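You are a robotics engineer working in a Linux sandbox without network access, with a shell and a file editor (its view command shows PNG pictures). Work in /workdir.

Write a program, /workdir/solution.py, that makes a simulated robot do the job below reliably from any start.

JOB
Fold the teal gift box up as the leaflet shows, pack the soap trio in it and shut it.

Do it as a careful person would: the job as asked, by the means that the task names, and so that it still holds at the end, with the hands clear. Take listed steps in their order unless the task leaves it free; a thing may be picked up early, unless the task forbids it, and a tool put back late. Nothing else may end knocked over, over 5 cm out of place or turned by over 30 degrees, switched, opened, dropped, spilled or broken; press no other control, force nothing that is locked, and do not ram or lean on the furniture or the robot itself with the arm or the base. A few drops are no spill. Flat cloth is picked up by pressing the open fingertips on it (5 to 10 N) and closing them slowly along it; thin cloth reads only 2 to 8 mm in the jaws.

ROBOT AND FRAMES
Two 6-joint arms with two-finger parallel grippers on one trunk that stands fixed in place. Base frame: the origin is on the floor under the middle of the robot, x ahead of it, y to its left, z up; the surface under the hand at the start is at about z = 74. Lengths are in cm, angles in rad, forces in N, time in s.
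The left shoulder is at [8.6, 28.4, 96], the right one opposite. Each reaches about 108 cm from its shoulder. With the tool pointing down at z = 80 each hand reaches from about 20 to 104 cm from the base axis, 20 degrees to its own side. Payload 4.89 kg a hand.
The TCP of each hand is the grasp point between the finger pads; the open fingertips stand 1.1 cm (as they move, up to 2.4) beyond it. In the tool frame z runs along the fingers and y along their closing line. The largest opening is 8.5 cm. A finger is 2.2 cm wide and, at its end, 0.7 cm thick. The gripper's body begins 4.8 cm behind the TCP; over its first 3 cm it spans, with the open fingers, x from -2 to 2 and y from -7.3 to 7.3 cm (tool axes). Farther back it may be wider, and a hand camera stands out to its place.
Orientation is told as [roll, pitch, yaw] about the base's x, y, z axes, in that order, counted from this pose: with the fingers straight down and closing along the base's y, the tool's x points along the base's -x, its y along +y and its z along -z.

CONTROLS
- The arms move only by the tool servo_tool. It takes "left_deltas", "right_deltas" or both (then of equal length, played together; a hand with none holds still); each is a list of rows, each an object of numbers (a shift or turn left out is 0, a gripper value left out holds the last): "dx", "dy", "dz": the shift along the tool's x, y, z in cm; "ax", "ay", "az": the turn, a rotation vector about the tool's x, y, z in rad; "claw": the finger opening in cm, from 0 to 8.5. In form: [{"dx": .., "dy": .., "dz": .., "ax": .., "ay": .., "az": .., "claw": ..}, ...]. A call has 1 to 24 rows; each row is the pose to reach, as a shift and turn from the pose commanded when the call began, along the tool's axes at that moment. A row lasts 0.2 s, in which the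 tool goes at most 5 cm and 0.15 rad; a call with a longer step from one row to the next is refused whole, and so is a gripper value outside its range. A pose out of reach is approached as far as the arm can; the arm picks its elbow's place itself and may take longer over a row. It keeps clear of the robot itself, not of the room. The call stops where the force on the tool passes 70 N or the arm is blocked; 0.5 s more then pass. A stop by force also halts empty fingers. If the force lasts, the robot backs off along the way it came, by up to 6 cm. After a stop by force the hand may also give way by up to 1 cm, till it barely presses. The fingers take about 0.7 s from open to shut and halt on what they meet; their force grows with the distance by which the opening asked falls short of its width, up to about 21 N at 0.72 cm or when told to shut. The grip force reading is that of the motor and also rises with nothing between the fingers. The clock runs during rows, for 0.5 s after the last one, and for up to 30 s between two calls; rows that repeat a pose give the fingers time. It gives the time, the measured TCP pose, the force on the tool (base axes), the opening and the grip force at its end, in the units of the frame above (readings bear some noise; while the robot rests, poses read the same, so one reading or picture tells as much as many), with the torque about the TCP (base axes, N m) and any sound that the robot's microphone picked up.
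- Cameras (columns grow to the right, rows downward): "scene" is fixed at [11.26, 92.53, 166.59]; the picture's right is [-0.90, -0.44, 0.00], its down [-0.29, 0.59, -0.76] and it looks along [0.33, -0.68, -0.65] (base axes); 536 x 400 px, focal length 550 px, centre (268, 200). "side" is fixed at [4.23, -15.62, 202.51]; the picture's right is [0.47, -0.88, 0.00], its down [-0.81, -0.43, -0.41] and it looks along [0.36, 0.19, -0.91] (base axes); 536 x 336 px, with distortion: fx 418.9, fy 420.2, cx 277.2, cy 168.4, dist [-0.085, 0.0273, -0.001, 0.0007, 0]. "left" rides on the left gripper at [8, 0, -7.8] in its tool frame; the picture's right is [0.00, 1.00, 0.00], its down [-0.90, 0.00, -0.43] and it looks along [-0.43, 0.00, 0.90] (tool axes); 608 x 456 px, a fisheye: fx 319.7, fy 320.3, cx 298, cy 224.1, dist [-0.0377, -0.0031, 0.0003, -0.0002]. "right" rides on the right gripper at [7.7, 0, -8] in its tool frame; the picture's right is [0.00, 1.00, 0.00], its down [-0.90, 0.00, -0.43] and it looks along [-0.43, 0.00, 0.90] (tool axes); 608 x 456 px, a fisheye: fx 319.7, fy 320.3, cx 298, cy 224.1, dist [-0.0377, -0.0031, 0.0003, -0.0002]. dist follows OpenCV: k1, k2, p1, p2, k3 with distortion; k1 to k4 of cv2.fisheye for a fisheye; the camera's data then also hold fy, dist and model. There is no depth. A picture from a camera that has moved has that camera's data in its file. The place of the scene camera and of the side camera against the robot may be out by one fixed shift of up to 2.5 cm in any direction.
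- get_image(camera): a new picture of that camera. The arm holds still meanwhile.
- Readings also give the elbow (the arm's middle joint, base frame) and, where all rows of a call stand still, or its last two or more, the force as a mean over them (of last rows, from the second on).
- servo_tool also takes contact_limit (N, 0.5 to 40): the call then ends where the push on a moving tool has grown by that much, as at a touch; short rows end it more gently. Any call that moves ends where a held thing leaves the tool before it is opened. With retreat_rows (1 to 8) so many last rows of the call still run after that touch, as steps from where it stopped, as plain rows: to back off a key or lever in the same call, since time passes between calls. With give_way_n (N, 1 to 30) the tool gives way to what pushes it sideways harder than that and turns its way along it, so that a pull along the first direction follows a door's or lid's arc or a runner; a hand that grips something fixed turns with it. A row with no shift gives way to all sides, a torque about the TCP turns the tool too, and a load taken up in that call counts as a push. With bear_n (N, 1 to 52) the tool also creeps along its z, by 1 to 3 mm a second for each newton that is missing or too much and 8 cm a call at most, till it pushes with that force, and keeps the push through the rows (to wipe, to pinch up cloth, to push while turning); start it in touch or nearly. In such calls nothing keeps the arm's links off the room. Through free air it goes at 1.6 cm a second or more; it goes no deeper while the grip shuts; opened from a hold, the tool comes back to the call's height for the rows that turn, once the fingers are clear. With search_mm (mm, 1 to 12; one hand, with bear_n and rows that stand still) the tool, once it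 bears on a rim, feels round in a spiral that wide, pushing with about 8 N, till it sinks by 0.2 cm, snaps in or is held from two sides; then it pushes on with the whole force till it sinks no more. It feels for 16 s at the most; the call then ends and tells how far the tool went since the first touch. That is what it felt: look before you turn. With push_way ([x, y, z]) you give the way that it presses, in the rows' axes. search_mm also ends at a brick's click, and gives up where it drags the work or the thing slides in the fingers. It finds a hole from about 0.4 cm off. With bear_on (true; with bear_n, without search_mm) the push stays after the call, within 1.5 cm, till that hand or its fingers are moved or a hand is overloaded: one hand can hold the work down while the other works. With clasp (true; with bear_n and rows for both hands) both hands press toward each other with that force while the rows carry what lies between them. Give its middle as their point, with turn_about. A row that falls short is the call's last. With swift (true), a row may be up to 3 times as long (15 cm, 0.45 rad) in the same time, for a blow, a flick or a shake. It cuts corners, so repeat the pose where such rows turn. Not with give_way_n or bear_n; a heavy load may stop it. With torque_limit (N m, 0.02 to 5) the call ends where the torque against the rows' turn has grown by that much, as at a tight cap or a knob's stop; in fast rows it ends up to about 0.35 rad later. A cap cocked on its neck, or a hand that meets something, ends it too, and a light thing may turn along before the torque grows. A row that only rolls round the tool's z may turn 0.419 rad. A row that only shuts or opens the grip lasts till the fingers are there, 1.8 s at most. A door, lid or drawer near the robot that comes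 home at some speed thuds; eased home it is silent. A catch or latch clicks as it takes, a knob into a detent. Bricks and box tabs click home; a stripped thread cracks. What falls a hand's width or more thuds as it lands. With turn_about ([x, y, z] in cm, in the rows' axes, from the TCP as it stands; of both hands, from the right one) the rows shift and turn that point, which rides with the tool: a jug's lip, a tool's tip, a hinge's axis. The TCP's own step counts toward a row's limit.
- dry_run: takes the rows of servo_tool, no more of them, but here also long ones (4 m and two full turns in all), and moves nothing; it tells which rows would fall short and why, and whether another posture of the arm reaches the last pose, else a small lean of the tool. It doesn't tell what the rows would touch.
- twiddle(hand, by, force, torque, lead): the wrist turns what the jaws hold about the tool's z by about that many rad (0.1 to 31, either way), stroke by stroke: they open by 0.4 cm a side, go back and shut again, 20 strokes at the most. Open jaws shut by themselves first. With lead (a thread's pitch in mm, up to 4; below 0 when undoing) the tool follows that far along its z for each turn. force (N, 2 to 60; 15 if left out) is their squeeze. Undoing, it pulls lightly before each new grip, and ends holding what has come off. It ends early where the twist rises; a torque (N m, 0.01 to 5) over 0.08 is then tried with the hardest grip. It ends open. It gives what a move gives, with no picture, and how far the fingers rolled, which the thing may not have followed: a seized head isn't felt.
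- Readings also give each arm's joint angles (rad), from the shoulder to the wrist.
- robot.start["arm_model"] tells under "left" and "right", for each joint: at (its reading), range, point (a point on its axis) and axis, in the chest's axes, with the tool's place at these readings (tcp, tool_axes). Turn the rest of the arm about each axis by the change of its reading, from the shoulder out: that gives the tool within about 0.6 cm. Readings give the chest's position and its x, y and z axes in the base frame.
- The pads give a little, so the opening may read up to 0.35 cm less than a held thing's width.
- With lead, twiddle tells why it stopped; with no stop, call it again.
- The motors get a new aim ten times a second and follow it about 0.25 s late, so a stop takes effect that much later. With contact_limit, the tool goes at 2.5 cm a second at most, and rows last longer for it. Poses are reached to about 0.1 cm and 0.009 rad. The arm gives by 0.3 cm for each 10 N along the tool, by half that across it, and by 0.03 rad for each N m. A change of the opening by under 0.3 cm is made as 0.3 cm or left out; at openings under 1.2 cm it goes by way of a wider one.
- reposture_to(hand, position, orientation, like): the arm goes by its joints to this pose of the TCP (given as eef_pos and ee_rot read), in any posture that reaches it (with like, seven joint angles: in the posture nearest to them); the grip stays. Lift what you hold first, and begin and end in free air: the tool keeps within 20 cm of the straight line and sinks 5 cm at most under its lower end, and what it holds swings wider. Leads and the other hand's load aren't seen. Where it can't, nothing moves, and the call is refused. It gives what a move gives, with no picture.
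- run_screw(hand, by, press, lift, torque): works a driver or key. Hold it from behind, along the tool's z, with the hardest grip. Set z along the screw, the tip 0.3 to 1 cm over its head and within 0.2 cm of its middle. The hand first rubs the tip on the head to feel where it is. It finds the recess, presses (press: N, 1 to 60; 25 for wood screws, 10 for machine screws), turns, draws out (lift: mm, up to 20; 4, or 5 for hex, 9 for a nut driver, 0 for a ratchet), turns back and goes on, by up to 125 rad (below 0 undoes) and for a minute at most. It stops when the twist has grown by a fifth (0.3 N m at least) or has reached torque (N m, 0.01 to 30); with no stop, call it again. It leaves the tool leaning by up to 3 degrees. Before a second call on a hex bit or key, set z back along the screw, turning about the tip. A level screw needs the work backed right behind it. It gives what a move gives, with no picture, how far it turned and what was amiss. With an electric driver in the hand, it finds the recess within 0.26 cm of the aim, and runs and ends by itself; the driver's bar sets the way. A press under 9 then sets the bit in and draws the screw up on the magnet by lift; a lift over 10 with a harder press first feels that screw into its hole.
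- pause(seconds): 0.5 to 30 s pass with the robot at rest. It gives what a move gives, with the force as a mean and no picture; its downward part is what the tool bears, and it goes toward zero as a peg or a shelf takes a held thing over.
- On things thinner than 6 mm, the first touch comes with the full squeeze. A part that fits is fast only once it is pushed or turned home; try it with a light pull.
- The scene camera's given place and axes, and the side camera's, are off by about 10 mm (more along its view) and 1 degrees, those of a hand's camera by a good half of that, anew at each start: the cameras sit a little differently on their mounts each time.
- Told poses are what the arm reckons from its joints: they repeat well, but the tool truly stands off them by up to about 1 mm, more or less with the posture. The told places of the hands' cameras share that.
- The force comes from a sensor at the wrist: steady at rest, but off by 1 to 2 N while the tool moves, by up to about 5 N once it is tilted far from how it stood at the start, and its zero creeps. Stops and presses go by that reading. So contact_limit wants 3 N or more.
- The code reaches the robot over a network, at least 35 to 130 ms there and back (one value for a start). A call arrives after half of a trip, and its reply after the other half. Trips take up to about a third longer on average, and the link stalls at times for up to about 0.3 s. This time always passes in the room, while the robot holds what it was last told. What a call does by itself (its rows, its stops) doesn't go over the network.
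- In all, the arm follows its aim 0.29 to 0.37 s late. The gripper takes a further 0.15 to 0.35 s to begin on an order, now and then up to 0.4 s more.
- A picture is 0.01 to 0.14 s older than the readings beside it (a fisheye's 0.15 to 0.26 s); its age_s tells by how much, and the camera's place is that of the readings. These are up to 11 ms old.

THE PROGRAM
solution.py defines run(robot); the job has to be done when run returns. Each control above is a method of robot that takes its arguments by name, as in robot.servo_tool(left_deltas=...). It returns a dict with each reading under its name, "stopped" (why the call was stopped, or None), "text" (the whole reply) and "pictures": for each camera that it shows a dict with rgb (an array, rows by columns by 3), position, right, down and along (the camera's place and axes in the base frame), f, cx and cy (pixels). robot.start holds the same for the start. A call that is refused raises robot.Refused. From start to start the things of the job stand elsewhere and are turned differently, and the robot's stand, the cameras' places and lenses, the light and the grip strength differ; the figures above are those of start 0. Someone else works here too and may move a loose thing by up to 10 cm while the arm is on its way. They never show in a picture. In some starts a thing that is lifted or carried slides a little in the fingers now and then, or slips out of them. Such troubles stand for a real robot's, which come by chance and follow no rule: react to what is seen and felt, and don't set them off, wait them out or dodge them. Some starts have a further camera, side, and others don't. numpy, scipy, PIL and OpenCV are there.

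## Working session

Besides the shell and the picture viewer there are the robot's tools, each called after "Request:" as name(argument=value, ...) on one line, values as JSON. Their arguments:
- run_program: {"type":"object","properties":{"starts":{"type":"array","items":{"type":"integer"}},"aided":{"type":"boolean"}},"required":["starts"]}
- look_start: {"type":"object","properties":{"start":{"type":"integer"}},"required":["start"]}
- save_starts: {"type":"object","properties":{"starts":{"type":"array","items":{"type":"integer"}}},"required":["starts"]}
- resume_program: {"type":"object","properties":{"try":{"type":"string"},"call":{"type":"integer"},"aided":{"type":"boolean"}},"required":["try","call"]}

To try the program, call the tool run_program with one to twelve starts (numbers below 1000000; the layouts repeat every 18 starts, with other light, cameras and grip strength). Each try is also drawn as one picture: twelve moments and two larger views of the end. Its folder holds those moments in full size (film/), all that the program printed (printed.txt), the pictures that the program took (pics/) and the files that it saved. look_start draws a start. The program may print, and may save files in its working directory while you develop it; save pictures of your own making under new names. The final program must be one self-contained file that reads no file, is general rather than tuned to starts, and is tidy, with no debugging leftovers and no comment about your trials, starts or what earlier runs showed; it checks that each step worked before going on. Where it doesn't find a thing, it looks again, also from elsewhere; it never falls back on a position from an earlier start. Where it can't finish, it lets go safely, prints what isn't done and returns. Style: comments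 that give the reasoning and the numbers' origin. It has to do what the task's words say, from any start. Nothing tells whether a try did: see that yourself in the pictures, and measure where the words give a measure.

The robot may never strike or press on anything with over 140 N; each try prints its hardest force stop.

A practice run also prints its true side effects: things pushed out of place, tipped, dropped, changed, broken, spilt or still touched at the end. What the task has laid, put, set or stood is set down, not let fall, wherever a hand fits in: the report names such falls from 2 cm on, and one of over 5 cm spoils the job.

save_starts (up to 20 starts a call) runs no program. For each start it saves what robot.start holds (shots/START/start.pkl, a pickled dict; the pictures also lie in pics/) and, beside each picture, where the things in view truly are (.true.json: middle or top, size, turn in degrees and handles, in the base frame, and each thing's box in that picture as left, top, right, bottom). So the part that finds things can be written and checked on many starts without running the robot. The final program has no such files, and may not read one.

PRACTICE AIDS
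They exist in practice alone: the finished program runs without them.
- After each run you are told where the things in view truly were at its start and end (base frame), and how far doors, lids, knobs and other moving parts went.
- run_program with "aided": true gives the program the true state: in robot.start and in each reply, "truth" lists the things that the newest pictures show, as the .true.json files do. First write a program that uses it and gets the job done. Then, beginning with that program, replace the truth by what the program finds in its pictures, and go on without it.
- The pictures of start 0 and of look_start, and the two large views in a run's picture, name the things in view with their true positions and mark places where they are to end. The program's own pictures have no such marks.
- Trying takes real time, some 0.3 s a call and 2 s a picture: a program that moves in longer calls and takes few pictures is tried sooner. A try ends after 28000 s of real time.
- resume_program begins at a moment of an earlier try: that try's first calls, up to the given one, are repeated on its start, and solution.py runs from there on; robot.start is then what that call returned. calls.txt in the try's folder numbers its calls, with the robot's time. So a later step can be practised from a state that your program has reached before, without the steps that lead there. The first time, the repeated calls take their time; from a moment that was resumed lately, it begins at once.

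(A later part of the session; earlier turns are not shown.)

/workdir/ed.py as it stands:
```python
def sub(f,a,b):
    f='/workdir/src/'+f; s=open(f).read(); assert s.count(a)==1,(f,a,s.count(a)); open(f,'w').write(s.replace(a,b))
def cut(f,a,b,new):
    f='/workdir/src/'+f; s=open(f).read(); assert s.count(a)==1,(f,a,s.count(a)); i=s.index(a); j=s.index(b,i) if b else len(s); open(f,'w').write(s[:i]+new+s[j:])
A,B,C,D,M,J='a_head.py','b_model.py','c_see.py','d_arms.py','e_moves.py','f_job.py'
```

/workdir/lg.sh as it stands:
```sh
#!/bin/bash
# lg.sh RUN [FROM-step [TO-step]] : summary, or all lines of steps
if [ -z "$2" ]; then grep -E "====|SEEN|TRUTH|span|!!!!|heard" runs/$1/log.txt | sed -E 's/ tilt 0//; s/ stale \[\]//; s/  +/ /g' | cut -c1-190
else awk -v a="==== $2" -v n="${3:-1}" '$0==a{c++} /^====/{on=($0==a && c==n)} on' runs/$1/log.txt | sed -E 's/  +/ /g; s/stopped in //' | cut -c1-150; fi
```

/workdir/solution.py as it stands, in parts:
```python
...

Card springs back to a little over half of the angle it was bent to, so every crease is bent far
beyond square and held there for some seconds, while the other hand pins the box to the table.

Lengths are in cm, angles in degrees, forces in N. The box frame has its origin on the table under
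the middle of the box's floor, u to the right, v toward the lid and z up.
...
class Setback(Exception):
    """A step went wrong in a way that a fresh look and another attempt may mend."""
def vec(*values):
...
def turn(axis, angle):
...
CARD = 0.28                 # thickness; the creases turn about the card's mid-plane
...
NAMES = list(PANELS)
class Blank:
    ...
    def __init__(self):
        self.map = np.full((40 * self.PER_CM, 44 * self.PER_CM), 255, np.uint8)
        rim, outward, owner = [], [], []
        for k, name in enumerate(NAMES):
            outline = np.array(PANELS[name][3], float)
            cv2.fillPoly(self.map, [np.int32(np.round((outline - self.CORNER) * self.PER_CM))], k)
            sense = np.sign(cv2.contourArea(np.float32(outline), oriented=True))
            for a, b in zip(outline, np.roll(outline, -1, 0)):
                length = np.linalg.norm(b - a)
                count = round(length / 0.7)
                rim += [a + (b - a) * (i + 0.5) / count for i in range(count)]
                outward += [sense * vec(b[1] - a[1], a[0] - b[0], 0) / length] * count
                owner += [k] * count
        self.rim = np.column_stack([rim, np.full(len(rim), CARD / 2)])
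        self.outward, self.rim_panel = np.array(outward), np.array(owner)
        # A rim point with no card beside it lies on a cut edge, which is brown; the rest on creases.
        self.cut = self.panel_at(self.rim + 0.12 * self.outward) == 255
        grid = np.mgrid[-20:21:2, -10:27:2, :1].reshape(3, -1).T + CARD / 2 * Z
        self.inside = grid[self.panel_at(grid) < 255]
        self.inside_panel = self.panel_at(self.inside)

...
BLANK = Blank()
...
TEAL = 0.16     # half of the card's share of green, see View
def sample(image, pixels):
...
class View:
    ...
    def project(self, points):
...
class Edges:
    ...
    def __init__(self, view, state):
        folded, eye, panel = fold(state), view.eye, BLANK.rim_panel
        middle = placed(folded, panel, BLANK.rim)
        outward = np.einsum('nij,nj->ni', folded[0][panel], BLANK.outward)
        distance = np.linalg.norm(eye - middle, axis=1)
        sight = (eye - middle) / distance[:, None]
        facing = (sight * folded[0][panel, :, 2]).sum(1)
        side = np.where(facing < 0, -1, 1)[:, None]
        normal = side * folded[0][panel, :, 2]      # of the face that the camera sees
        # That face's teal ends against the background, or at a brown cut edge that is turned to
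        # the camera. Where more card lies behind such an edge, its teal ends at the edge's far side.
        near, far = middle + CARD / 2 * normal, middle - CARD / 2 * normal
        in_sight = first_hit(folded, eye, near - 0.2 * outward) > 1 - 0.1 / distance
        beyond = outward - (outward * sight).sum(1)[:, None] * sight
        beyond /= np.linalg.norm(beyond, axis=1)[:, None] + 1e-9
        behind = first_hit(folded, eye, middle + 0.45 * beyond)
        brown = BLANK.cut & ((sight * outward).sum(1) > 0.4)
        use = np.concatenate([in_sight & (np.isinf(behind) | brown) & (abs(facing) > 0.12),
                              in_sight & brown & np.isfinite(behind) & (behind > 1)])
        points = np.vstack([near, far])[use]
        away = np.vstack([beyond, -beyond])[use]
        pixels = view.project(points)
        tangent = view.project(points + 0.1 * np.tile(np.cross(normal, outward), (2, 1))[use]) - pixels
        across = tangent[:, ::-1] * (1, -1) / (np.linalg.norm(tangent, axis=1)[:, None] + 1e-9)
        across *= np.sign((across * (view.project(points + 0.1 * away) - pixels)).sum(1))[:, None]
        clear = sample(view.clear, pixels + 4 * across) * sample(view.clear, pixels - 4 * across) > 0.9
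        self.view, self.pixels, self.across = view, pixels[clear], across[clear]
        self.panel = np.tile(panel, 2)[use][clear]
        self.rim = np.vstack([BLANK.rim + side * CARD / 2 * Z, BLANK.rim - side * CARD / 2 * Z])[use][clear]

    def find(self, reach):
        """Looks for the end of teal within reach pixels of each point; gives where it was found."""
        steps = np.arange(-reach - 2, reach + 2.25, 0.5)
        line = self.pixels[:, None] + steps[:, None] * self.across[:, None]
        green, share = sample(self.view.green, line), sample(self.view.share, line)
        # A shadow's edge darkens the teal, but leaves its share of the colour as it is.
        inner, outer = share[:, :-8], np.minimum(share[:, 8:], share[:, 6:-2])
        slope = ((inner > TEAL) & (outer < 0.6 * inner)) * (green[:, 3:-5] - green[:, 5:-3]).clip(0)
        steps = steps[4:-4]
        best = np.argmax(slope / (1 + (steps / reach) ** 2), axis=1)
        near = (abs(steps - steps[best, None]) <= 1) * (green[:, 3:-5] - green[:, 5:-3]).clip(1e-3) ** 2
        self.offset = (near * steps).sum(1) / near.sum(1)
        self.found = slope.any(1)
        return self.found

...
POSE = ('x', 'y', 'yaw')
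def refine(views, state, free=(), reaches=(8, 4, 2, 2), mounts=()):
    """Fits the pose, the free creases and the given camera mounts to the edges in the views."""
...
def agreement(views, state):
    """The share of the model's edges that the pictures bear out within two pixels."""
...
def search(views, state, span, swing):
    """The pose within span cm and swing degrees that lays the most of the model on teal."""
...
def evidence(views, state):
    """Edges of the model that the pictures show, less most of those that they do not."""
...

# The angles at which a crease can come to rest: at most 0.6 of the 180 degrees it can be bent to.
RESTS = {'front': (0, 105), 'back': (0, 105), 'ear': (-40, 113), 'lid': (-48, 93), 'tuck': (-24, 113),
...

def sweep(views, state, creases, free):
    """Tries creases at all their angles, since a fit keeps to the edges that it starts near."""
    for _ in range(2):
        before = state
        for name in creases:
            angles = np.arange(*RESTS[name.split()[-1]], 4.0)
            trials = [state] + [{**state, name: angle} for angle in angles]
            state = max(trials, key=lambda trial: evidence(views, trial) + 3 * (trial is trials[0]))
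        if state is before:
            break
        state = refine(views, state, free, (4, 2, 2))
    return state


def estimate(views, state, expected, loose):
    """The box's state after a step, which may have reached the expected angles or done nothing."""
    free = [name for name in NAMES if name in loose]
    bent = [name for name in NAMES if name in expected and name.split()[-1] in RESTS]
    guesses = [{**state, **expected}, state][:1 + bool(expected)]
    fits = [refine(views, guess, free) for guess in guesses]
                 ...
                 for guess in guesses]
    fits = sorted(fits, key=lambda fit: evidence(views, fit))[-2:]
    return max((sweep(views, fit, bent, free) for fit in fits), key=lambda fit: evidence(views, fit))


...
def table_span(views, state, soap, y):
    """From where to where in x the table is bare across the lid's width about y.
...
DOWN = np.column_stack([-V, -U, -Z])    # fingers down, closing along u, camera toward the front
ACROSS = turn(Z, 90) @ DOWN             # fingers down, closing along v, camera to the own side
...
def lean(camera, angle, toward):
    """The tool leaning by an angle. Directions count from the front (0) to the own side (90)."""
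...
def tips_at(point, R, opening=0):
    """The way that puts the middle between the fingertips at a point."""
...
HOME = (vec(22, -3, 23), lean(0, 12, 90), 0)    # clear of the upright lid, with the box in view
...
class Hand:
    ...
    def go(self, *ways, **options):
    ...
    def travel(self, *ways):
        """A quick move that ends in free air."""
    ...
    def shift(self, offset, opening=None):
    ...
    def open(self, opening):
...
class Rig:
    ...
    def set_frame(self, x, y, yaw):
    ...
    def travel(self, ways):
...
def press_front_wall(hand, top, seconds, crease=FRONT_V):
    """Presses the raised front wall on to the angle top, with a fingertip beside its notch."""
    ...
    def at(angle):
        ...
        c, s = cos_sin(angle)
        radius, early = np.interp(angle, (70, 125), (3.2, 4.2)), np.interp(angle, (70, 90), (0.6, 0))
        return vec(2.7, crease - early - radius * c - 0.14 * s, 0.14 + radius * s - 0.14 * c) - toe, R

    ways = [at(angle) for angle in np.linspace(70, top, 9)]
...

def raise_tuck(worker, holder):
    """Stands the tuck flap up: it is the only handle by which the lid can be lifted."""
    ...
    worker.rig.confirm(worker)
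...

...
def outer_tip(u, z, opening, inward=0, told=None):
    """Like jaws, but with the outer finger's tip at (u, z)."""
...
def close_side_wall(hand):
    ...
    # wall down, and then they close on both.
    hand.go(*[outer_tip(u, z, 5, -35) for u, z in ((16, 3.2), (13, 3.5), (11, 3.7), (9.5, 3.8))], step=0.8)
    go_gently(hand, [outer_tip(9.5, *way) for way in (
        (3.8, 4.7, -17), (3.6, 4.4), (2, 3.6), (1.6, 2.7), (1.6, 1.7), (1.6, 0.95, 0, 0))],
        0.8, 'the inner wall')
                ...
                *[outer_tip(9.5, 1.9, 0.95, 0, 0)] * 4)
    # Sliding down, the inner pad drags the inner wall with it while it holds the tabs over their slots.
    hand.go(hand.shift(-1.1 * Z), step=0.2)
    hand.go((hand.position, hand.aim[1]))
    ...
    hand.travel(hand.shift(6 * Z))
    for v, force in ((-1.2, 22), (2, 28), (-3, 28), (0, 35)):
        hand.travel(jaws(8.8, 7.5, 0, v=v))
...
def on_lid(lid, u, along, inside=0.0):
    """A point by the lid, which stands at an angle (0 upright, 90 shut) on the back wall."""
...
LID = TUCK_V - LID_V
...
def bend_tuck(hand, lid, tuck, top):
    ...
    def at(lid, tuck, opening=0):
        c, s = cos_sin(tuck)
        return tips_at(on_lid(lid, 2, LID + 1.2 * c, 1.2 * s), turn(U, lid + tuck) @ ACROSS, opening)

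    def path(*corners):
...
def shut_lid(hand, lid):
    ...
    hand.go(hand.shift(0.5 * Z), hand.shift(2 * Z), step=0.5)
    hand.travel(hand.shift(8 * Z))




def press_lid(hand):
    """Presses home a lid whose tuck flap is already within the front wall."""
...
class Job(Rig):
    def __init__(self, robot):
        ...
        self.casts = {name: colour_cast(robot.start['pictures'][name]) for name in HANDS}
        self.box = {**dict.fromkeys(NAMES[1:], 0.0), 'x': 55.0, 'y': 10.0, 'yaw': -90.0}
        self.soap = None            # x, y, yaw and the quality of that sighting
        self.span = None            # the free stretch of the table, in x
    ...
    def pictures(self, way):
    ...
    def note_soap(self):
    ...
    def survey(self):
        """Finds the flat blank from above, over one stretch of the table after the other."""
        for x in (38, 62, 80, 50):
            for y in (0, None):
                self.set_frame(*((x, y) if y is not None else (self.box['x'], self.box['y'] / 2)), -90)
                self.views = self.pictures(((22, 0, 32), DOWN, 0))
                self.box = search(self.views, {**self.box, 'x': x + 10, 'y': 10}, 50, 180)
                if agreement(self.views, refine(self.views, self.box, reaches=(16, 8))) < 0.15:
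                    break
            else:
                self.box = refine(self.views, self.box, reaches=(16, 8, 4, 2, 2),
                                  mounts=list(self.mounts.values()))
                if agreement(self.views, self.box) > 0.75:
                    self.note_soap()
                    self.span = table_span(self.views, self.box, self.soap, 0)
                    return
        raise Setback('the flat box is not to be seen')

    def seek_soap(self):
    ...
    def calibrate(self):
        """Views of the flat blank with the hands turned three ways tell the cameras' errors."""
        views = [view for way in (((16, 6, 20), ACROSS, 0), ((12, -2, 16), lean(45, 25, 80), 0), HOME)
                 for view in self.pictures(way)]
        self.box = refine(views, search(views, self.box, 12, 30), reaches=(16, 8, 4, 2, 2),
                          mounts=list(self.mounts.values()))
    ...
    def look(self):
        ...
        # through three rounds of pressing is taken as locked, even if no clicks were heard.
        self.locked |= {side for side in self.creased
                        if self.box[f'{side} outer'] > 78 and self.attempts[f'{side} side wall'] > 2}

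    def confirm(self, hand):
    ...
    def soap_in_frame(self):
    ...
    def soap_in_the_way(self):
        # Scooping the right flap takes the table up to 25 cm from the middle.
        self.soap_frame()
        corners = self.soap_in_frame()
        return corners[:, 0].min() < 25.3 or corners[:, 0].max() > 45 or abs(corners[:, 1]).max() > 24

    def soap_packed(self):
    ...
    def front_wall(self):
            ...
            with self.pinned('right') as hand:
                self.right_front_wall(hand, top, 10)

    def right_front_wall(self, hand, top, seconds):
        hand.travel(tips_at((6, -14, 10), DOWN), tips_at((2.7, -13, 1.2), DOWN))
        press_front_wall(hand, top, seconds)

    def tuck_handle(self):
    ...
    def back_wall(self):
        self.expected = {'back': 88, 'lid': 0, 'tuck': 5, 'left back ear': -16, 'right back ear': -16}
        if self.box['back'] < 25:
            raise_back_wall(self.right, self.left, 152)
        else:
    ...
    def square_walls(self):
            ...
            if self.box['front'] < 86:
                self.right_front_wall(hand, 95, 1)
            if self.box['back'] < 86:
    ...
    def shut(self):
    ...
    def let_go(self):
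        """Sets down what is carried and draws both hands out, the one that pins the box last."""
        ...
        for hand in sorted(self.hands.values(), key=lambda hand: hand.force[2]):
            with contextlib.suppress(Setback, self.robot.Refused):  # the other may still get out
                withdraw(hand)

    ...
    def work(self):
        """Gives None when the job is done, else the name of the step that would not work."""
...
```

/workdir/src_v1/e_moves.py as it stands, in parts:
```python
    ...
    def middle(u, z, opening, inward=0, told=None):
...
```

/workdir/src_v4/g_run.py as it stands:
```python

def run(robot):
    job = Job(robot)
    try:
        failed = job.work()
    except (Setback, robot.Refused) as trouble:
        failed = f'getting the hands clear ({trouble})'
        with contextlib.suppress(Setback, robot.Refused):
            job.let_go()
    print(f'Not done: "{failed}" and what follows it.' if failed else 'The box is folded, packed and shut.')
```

View /workdir/runs/074_start23/film.png

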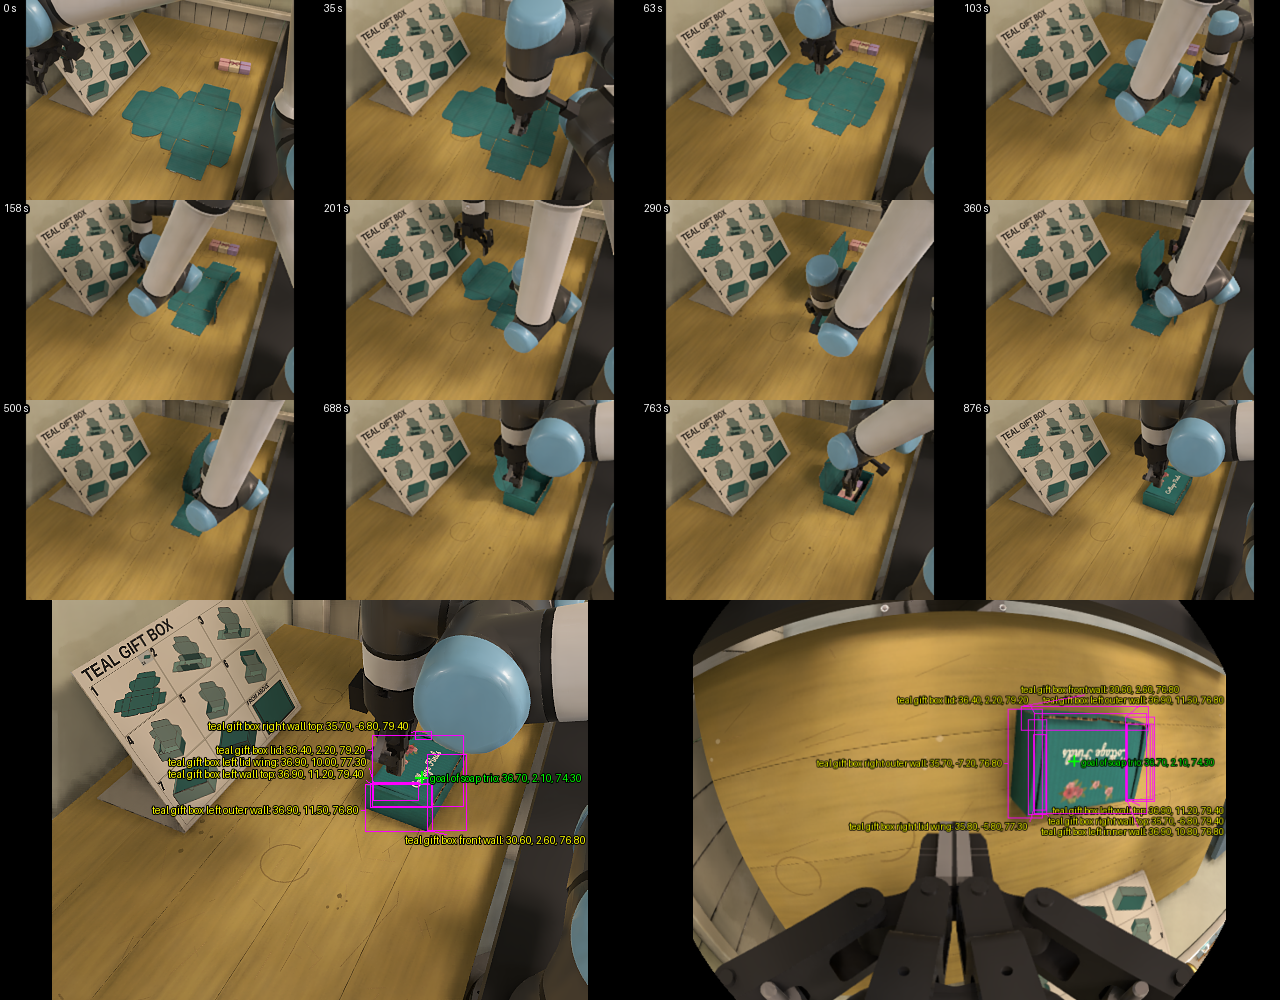

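```bash
cd /workdir; ls v | head -40; python3 - <<'E'
import cv2,numpy as np,glob
f=sorted(glob.glob('/workdir/runs/074_start23/film/*'))
print(f[:3])
im=cv2.imread('/workdir/runs/074_start23/pics/000_scene.png'); print(im.shape)
src=np.float32([[30,88],[182,-12],[250,108],[130,228]])
H=cv2.getPerspectiveTransform(src,np.float32([[0,0],[800,0],[800,760],[0,760]]))
cv2.imwrite('/workdir/v/leaf.png',cv2.warpPerspective(im,H,(800,760),flags=cv2.INTER_CUBIC))
E
```

```text
a.png
b.png
['/workdir/runs/074_start23/film/00_0s.png', '/workdir/runs/074_start23/film/01_35s.png', '/workdir/runs/074_start23/film/02_63s.png']
(400, 536, 3)
```

View /workdir/v/leaf.png

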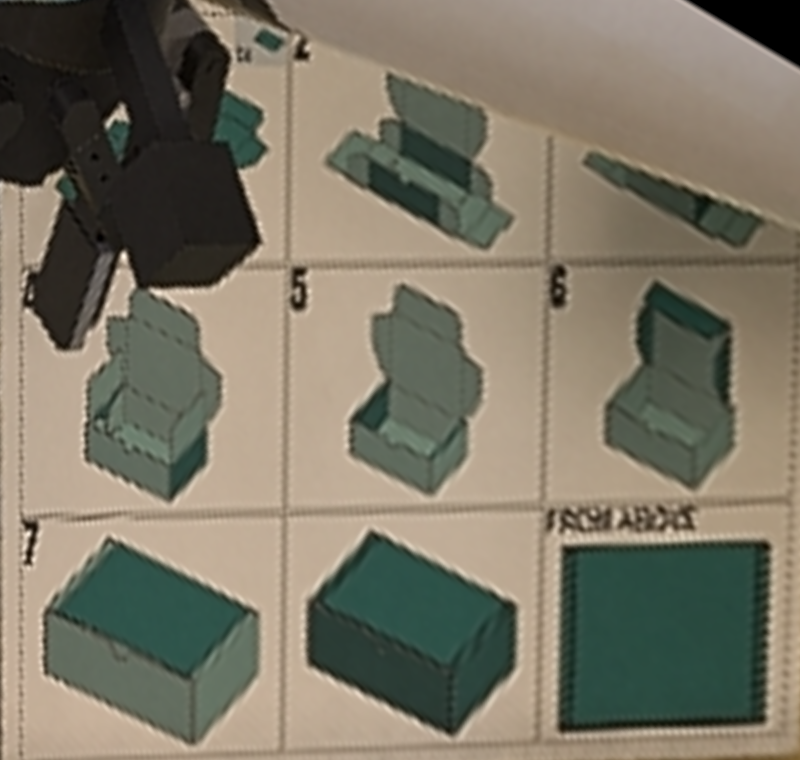

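```bash
cd /workdir; for r in runs/0{62,68,74}_start*; do echo -n "$(basename $r): "; grep -E "set_soap_down" $r/log.txt | grep "changed" | sed -E 's/.*r p=\[ *[-0-9.]+ +[-0-9.]+ +([-0-9.]+) *\].* w=([0-9.]+).*/\1(\2)/' | tr '\n' ' '; grep -c "could not be gripped" $r/log.txt; done
```

```text
062_start0: 6
062_start1: 3.(5.4) 3.37(5.4) 0
062_start13: 3.(5.39) 3.28(5.39) 0
062_start15: 3.01(5.4) 3.31(5.4) 0
062_start4: 3.07(5.4) 3.39(5.4) 0
062_start6: 3.3(5.41) 0
062_start7: 3.02(5.4) 3.31(5.4) 0
062_start8: 3.02(5.39) 3.32(5.39) 0
068_start0: 3.02(5.4) 3.31(5.4) 0
068_start2: 3.07(5.4) 3.35(5.4) 0
068_start3: 2.96(5.4) 3.33(5.4) 0
068_start6: 3.01(5.41) 3.25(5.41) 0
068_start8: 2.96(5.39) 3.25(5.39) 3.68(5.39) 3.(5.39) 0
068_start9: 3.01(5.4) 0
074_start23: 3.08(5.4) 3.27(5.4) 0
074_start27: 3.05(5.4) 3.31(5.4) 0
074_start28: 4.26(5.41) 3.28(5.41) 1
074_start30: 2.96(5.4) 3.37(5.4) 0
074_start32: 3.04(5.4) 3.32(5.4) 0
074_start34: 3.1(5.4) 3.28(5.4) 0
074_start35: 3.06(5.44) 3.34(5.4) 0
```

```bash
cd /workdir; ./lg.sh 074_start28 "set soap aside" 2; grep -o "^[0-9]* [0-9.]* s .*" runs/074_start28/calls.txt | sed -n '23,45p' | tr '\n' ';'
```

```text
==== set soap aside
 [23] grip_soap:1255 r p=[ 0.01 0.04 14.98] F=[-0.7 1. 0.2] w=8.53 
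 [26] grip_soap:1262 r p=[ 0.09 -0.02 8.97] F=[ 0.2 -0.4 0.1] w=6.8 
 [27] grip_soap:1263 r p=[-0.06 0.09 2.99] F=[ 0.3 -0.4 0.1] w=6.8 
 [28] grip_soap:1265 r p=[-0.04 0.06 3.02] F=[-0.2 0.6 0. ] w=5.41 
 [29] grip_soap:1268 r p=[-0.06 0.03 4.22] F=[ 0.3 0.5 -3. ] w=5.41 
 [30] park_soap:1295 r p=[29.41 3.1 4.24] F=[-0.2 -0.8 1.2] w=5.41 
 [31] set_soap_down:1281 r p=[29.41 3.12 4.24] F=[ 1.2 -0.8 2.1] w=5.41 
 [32] set_soap_down:1282 r p=[29.41 3.12 4.26] F=[ 0. 0.1 -2.5] w=5.41 row 3 (right hand): the force on the tool changed by as much as was asked; the 
 [33] set_soap_down:1286 r p=[29.43 3.12 4.18] F=[-0.2 0.2 -1. ] w=6.36 
 [34] set_soap_down:1288 r p=[29.4 3.1 16.19] F=[-0.1 -0.1 -0.9] w=8.53 
 [37] pictures:1076 l p=[22. -3. 22.97] F=[0.4 0.2 0. ] w=0.0 r p=[21.99 -3.02 22.96] F=[ 0.7 -0.4 0.3] w=0.0 
[41] t=54 SEEN (37.66 14.97 -50.9) agree 0.97 soap [ 38.63 -30.03 179.88 0.95]
 TRUTH (37.44 15.48 -50.3) tilt 0 soap ([39.0, -29.4, 75.4], -180.0) stale []
23 29.5 s servo_tool;24 30.6 s pause;25 30.7 s get_image;26 32.5 s servo_tool;27 35.6 s servo_tool;28 37.7 s servo_tool;29 39.0 s servo_tool;30 42.9 s servo_tool;31 43.9 s servo_tool;32 45.1 s servo_tool;33 46.6 s servo_tool;34 48.5 s servo_tool;35 49.6 s pause;36 49.6 s get_image;37 51.6 s servo_tool;38 52.7 s pause;39 52.7 s get_image;40 53.8 s pause;41 53.9 s get_image;42 57.1 s servo_tool;43 61.8 s servo_tool;44 66.9 s servo_tool;45 69.1 s servo_tool;
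```

```bash
cd /workdir; python3 - <<'E'
from ed import *
sub(A,'''Card springs back to a little over half of the angle it was bent to, so every crease is bent far
beyond square and held there for some seconds, while the other hand pins the box to the table.
''','''Card springs back to a little over half of the angle it was bent to, so every crease is bent far
beyond square and held there for some seconds, while the other hand pins the box to the table.
The soap goes in once the side walls are locked, before the lid's flaps narrow the way.
''')
sub(B,"        # A rim point with no card beside it lies on a cut edge, which is brown; the rest on creases.",
      "        # Rim points with no card beside them lie on cut edges, which are brown.")
sub(C,'''        # That face's teal ends against the background, or at a brown cut edge that is turned to
        # the camera. Where more card lies behind such an edge, its teal ends at the edge's far side.
''','''        # That face's teal ends against the background, or at a brown cut edge that is turned to
        # the camera. Card that lies behind such an edge has its teal end at the edge's far side.
''')
cut(C,"        pixels = view.project(points)\n","    def find(self, reach)",'''        along = np.tile(np.cross(normal, outward), (2, 1))[use]
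        rim = np.vstack([BLANK.rim + side * CARD / 2 * Z, BLANK.rim - side * CARD / 2 * Z])[use]
        pixels = view.project(points)
        tangent = view.project(points + 0.1 * along) - pixels
        across = tangent[:, ::-1] * (1, -1) / (np.linalg.norm(tangent, axis=1)[:, None] + 1e-9)
        across *= np.sign((across * (view.project(points + 0.1 * away) - pixels)).sum(1))[:, None]
        clear = np.minimum(*[sample(view.clear, pixels + k * across) for k in (-4, 4)]) > 0.9
        self.view, self.pixels, self.across = view, pixels[clear], across[clear]
        self.panel, self.rim = np.tile(panel, 2)[use][clear], rim[clear]

''')
cut(C,'        """Looks for the end of teal within','        self.found = slope','''        """Looks for the end of teal within reach pixels of each point; tells where it found one."""
        steps = np.arange(-reach - 2, reach + 2.25, 0.5)
        line = self.pixels[:, None] + steps[:, None] * self.across[:, None]
        green, share = sample(self.view.green, line), sample(self.view.share, line)
        # A shadow's edge darkens the teal, but leaves its share of the colour as it is.
        inner, outer = share[:, :-8], np.minimum(share[:, 8:], share[:, 6:-2])
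        drop, steps = green[:, 3:-5] - green[:, 5:-3], steps[4:-4]
        slope = ((inner > TEAL) & (outer < 0.6 * inner)) * drop.clip(0)
        best = np.argmax(slope / (1 + (steps / reach) ** 2), axis=1)
        near = (abs(steps - steps[best, None]) <= 1) * drop.clip(1e-3) ** 2
        self.offset = (near * steps).sum(1) / near.sum(1)
''')
cut(C,"# The angles at which a crease can come","def sweep",'''# The angles at which a crease can come to rest: about 0.6 of the farthest that it can be bent.
RESTS = {'front': (0, 105), 'back': (0, 105), 'ear': (-40, 113), 'lid': (-48, 93),
         'tuck': (-24, 113), 'wing': (-12, 113), 'outer': (0, 70), 'inner': (0, 90)}


''')
sub(C,'''    return max((sweep(views, fit, bent, free) for fit in fits), key=lambda fit: evidence(views, fit))
''','''    fits = [sweep(views, fit, bent, free) for fit in fits]
    return max(fits, key=lambda fit: evidence(views, fit))
''')
sub(M,'''        radius, early = np.interp(angle, (70, 125), (3.2, 4.2)), np.interp(angle, (70, 90), (0.6, 0))
        return vec(2.7, crease - early - radius * c - 0.14 * s, 0.14 + radius * s - 0.14 * c) - toe, R
''','''        radius = np.interp(angle, (70, 125), (3.2, 4.2))
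        v = crease - np.interp(angle, (70, 90), (0.6, 0)) - radius * c - 0.14 * s
        return vec(2.7, v, 0.14 + radius * s - 0.14 * c) - toe, R
''')
sub(M,'''    hand.go(*[outer_tip(u, z, 5, -35) for u, z in ((16, 3.2), (13, 3.5), (11, 3.7), (9.5, 3.8))], step=0.8)
''','''    hand.go(*[outer_tip(u, z, 5, -35) for u, z in ((16, 3.2), (13, 3.5), (11, 3.7), (9.5, 3.8))],
            step=0.8)
''')
sub(M,'''    # Sliding down, the inner pad drags the inner wall with it while it holds the tabs over their slots.
''','''    # Going down 1.1 cm (about 30 N), the pads hold the tabs over their slots and drag them in.
''')
sub(M,'''    for v, force in ((-1.2, 22)''','''    # The wall's top is pressed too, and ever harder as long as a tab's click is missing.
    for v, force in ((-1.2, 22)''')
sub(M,'''        return tips_at(on_lid(lid, 2, LID + 1.2 * c, 1.2 * s), turn(U, lid + tuck) @ ACROSS, opening)
''','''        spot = on_lid(lid, 2, LID + 1.2 * c, 1.2 * s)       # 1.2 cm from the crease
        return tips_at(spot, turn(U, lid + tuck) @ ACROSS, opening)
''')
sub(M,'''    hand.travel(hand.shift(8 * Z))




def press_lid''','''    hand.travel(hand.shift(8 * Z))


def press_lid''')
sub(J,'''        self.box = {**dict.fromkeys(NAMES[1:], 0.0), 'x': 55.0, 'y': 10.0, 'yaw': -90.0}
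''','''        self.box = dict.fromkeys((*POSE, *NAMES[1:]), 0.0)      # flat; survey finds its place
''')
cut(J,"        for x in (38, 62, 80, 50):","        raise Setback('the flat box is not",'''        for x in (38, 62, 80, 50):
            self.set_frame(x, 0, -90)
            for _ in range(2):      # the second look is from over what the first has found
                self.views = self.pictures(((22, 0, 32), DOWN, 0))
                self.box = search(self.views, {**self.box, 'x': x + 10, 'y': 10}, 50, 180)
                if agreement(self.views, refine(self.views, self.box, reaches=(16, 8))) < 0.15:
                    break
                self.set_frame(self.box['x'], self.box['y'] / 2, -90)
            else:
                self.box = refine(self.views, self.box, reaches=(16, 8, 4, 2, 2),
                                  mounts=list(self.mounts.values()))
                if agreement(self.views, self.box) > 0.75:
                    self.note_soap()
                    self.span = table_span(self.views, self.box, self.soap, 0)
                    return
''')
sub(J,'''        views = [view for way in (((16, 6, 20), ACROSS, 0), ((12, -2, 16), lean(45, 25, 80), 0), HOME)
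                 for view in self.pictures(way)]
''','''        ways = ((16, 6, 20), ACROSS, 0), ((12, -2, 16), lean(45, 25, 80), 0), HOME
        views = [view for way in ways for view in self.pictures(way)]
''')
sub(J,'''        self.locked |= {side for side in self.creased
                        if self.box[f'{side} outer'] > 78 and self.attempts[f'{side} side wall'] > 2}
''','''        for side in self.creased:
            if self.box[f'{side} outer'] > 78 and self.attempts[f'{side} side wall'] > 2:
                self.locked.add(side)
''')
sub(J,'''        corners = self.soap_in_frame()
        return corners[:, 0].min() < 25.3 or corners[:, 0].max() > 45 or abs(corners[:, 1]).max() > 24
''','''        u, v, _ = self.soap_in_frame().T
        return u.min() < 25.3 or u.max() > 45 or abs(v).max() > 24
''')
sub(J,"        # Scooping the right flap takes the table up to 25 cm from the middle.\n",
      "        # Scooping the right flap takes the table up to 25 cm from the middle. Nor should the\n        # soap wait far off, where the room's wall and the arm's reach are in question.\n")
sub(J,'''        corners = self.soap_in_frame()
        return abs(corners[:, 0]).max() < 7.3 and -4.2 < corners[:, 1].min() < corners[:, 1].max() < 5.8
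''','''        u, v, _ = self.soap_in_frame().T
        return abs(u).max() < 7.3 and v.min() > -4.2 and v.max() < 5.8
''')
sub(J,'''        self.expected = {'back': 88, 'lid': 0, 'tuck': 5, 'left back ear': -16, 'right back ear': -16}
''','''        self.expected = {'back': 88, 'lid': 0, 'tuck': 5,
                         'left back ear': -16, 'right back ear': -16}
''')
sub(J,'''                self.right_front_wall(hand, top, 10)

    def right_front_wall(self, hand, top, seconds):
        hand.travel(tips_at((6, -14, 10), DOWN), tips_at((2.7, -13, 1.2), DOWN))
        press_front_wall(hand, top, seconds)
''','''                bend_front_wall_again(hand, top, 10)
''')
sub(J,"self.right_front_wall(hand, 95, 1)","bend_front_wall_again(hand, 95, 1)")
sub(M,'''def raise_tuck(worker, holder):''','''def bend_front_wall_again(hand, top, seconds):
    hand.travel(tips_at((6, -14, 10), DOWN), tips_at((2.7, -13, 1.2), DOWN))
    press_front_wall(hand, top, seconds)


def raise_tuck(worker, holder):''')
sub(J,'''            with contextlib.suppress(Setback, self.robot.Refused):  # the other may still get out
''','''            with contextlib.suppress(Setback, self.robot.Refused):  # the other may still get out
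''')
open('/workdir/src/g_run.py','w').write('''

def run(robot):
    job = Job(robot)
    try:
        failed = job.work()
    except (Setback, robot.Refused) as trouble:
        failed = f'checking the last step ({trouble})'
        with contextlib.suppress(Setback, robot.Refused):
            job.let_go()
    if failed:
        print(f'Not done: "{failed}" and what follows it.')
    else:
        print('The box is folded, packed and shut.')
''')
E
./mk.py final; awk 'length>100{print FILENAME":"FNR": "$0}' solution.py; wc -l solution.py; grep -n -B2 -A1 "^# ------" solution.py | head -40
```

```text
solution.py:1465:             return ('open lid', self.lid_back) if box['lid'] > -10 else ('pack soap', self.pack_soap)
1513 solution.py
49-
50-
51:# ---------------------------------------------------------------------------------------------
52-# The things. All sizes are measured from rectified pictures of the flat blank and of the soap.
--
160-
161-
162:# ---------------------------------------------------------------------------------------------
163-# Seeing
--
436-
437-
438:# ---------------------------------------------------------------------------------------------
439-# Moving. A way is (TCP position, tool axes, opening); the last two may be left out. Ways are
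--
626-
627-
628:# ---------------------------------------------------------------------------------------------
629-# The handgrips. All ways are in the box frame and follow from the blank's measures above.
--
1051-    hand.travel(hand.shift(8 * Z))
1052-
1053:# ---------------------------------------------------------------------------------------------
1054-# The job
```

```bash
cd /workdir; ls; cat mk.py; cat src/g_run.py; head -30 src/f_job.py
```

```text
__pycache__
cam.py
e1.py
ed.py
geo.py
kin.py
lg.sh
lib.py
ll.sh
mk.py
mk.sh
mont.py
pics
pk.sh
runs
shots
sm.py
solution.py
src
src_v1
src_v2
src_v3
src_v4
start0
t.py
t2.py
t3.py
t4.py
t5.py
t6.py
t7.py
t8.py
t9.py
tt.sh
v
vt.py
#!/usr/bin/env python3
# mk.py final | mk.py [key=value ...]  (truth=0/1 last=step peeks=a,b  from=TRY first=step)
import sys, json, glob, py_compile
a=dict(x.split('=',1) for x in sys.argv[1:] if '=' in x)
src=''.join(open(f).read() for f in sorted(glob.glob('/workdir/src/[a-z]_*.py')))
if 'final' in sys.argv: src=src.rstrip()+'\n'
else:
    snap=None
    if 'from' in a:
        S=[json.loads(l) for l in open(f"/workdir/runs/{a['from']}/snap.jsonl")]
        snap=[s for s in S if s['tag']=='begin '+a['first']][int(a.get('nth',0))]
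        L=open(f"/workdir/runs/{a['from']}/calls.txt").read().strip().split('\n')
        print('resume call',snap['n'],'of',len(L))
        if 'casts' not in snap:
            import vt; snap['casts']={h:vt.cast_of(f"/workdir/runs/{a['from']}/pics",h).tolist() for h in vt.HANDS}
        snap.pop('tsoap',0); snap.pop('truth',0); snap.update(eval(a.get('set','{}')))
    src+=f"MAXN={a.get('n',60)}\nLAST={a.get('last')!r}\nPEEKS={a.get('peeks','').split(',')!r}\nPEEK={a.get('cam','')!r}\nWATCH={a.get('watch','').split(',')!r}\nPEEKF={a.get('funcs','').split(',')!r}\nSNAP={snap!r}\n"+open('/workdir/src/dev.py').read()
open('/workdir/solution.py','w').write(src); py_compile.compile('/workdir/solution.py',doraise=True)


def run(robot):
    job = Job(robot)
    try:
        failed = job.work()
    except (Setback, robot.Refused) as trouble:
        failed = f'checking the last step ({trouble})'
        with contextlib.suppress(Setback, robot.Refused):
            job.let_go()
    if failed:
        print(f'Not done: "{failed}" and what follows it.')
    else:
        print('The box is folded, packed and shut.')

# ---------------------------------------------------------------------------------------------
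# The job

# The creases of a side whose wall has clicked home.
LOCKED = {'outer': 90, 'top': 93, 'inner': 87, 'front ear': 90, 'back ear': 90}
SPRUNG = (50, 50, 60)       # the first three of them, where a creased flap stands free
ARM_FEET = vec(6, 42, 0), vec(6, -42, 0)    # the first joints' upright axes, from the arm model
SOAP_U = 29.5       # the soap waits this far to the right of the box: 6 cm beyond the flat flap


class Job(Rig):
    def __init__(self, robot):
        super().__init__(robot)
        self.left, self.right = self.hands['left'], self.hands['right']
        self.mounts = {name: np.zeros(6) for name in HANDS}
        self.casts = {name: colour_cast(robot.start['pictures'][name]) for name in HANDS}
        self.box = dict.fromkeys((*POSE, *NAMES[1:]), 0.0)      # flat; survey finds its place
        self.soap = None            # x, y, yaw and the quality of that sighting
        self.span = None            # the free stretch of the table, in x
        self.views = []
        self.calibrated = self.carrying = self.packed = False
        self.expected = {}          # the angles that the running step aims at
        self.loose = set()          # the creases that are bent but not locked
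        self.creased, self.locked = set(), set()    # the sides whose flap has got so far
        self.attempts = collections.Counter()

    # Looking

    def picture(self, hand):
```

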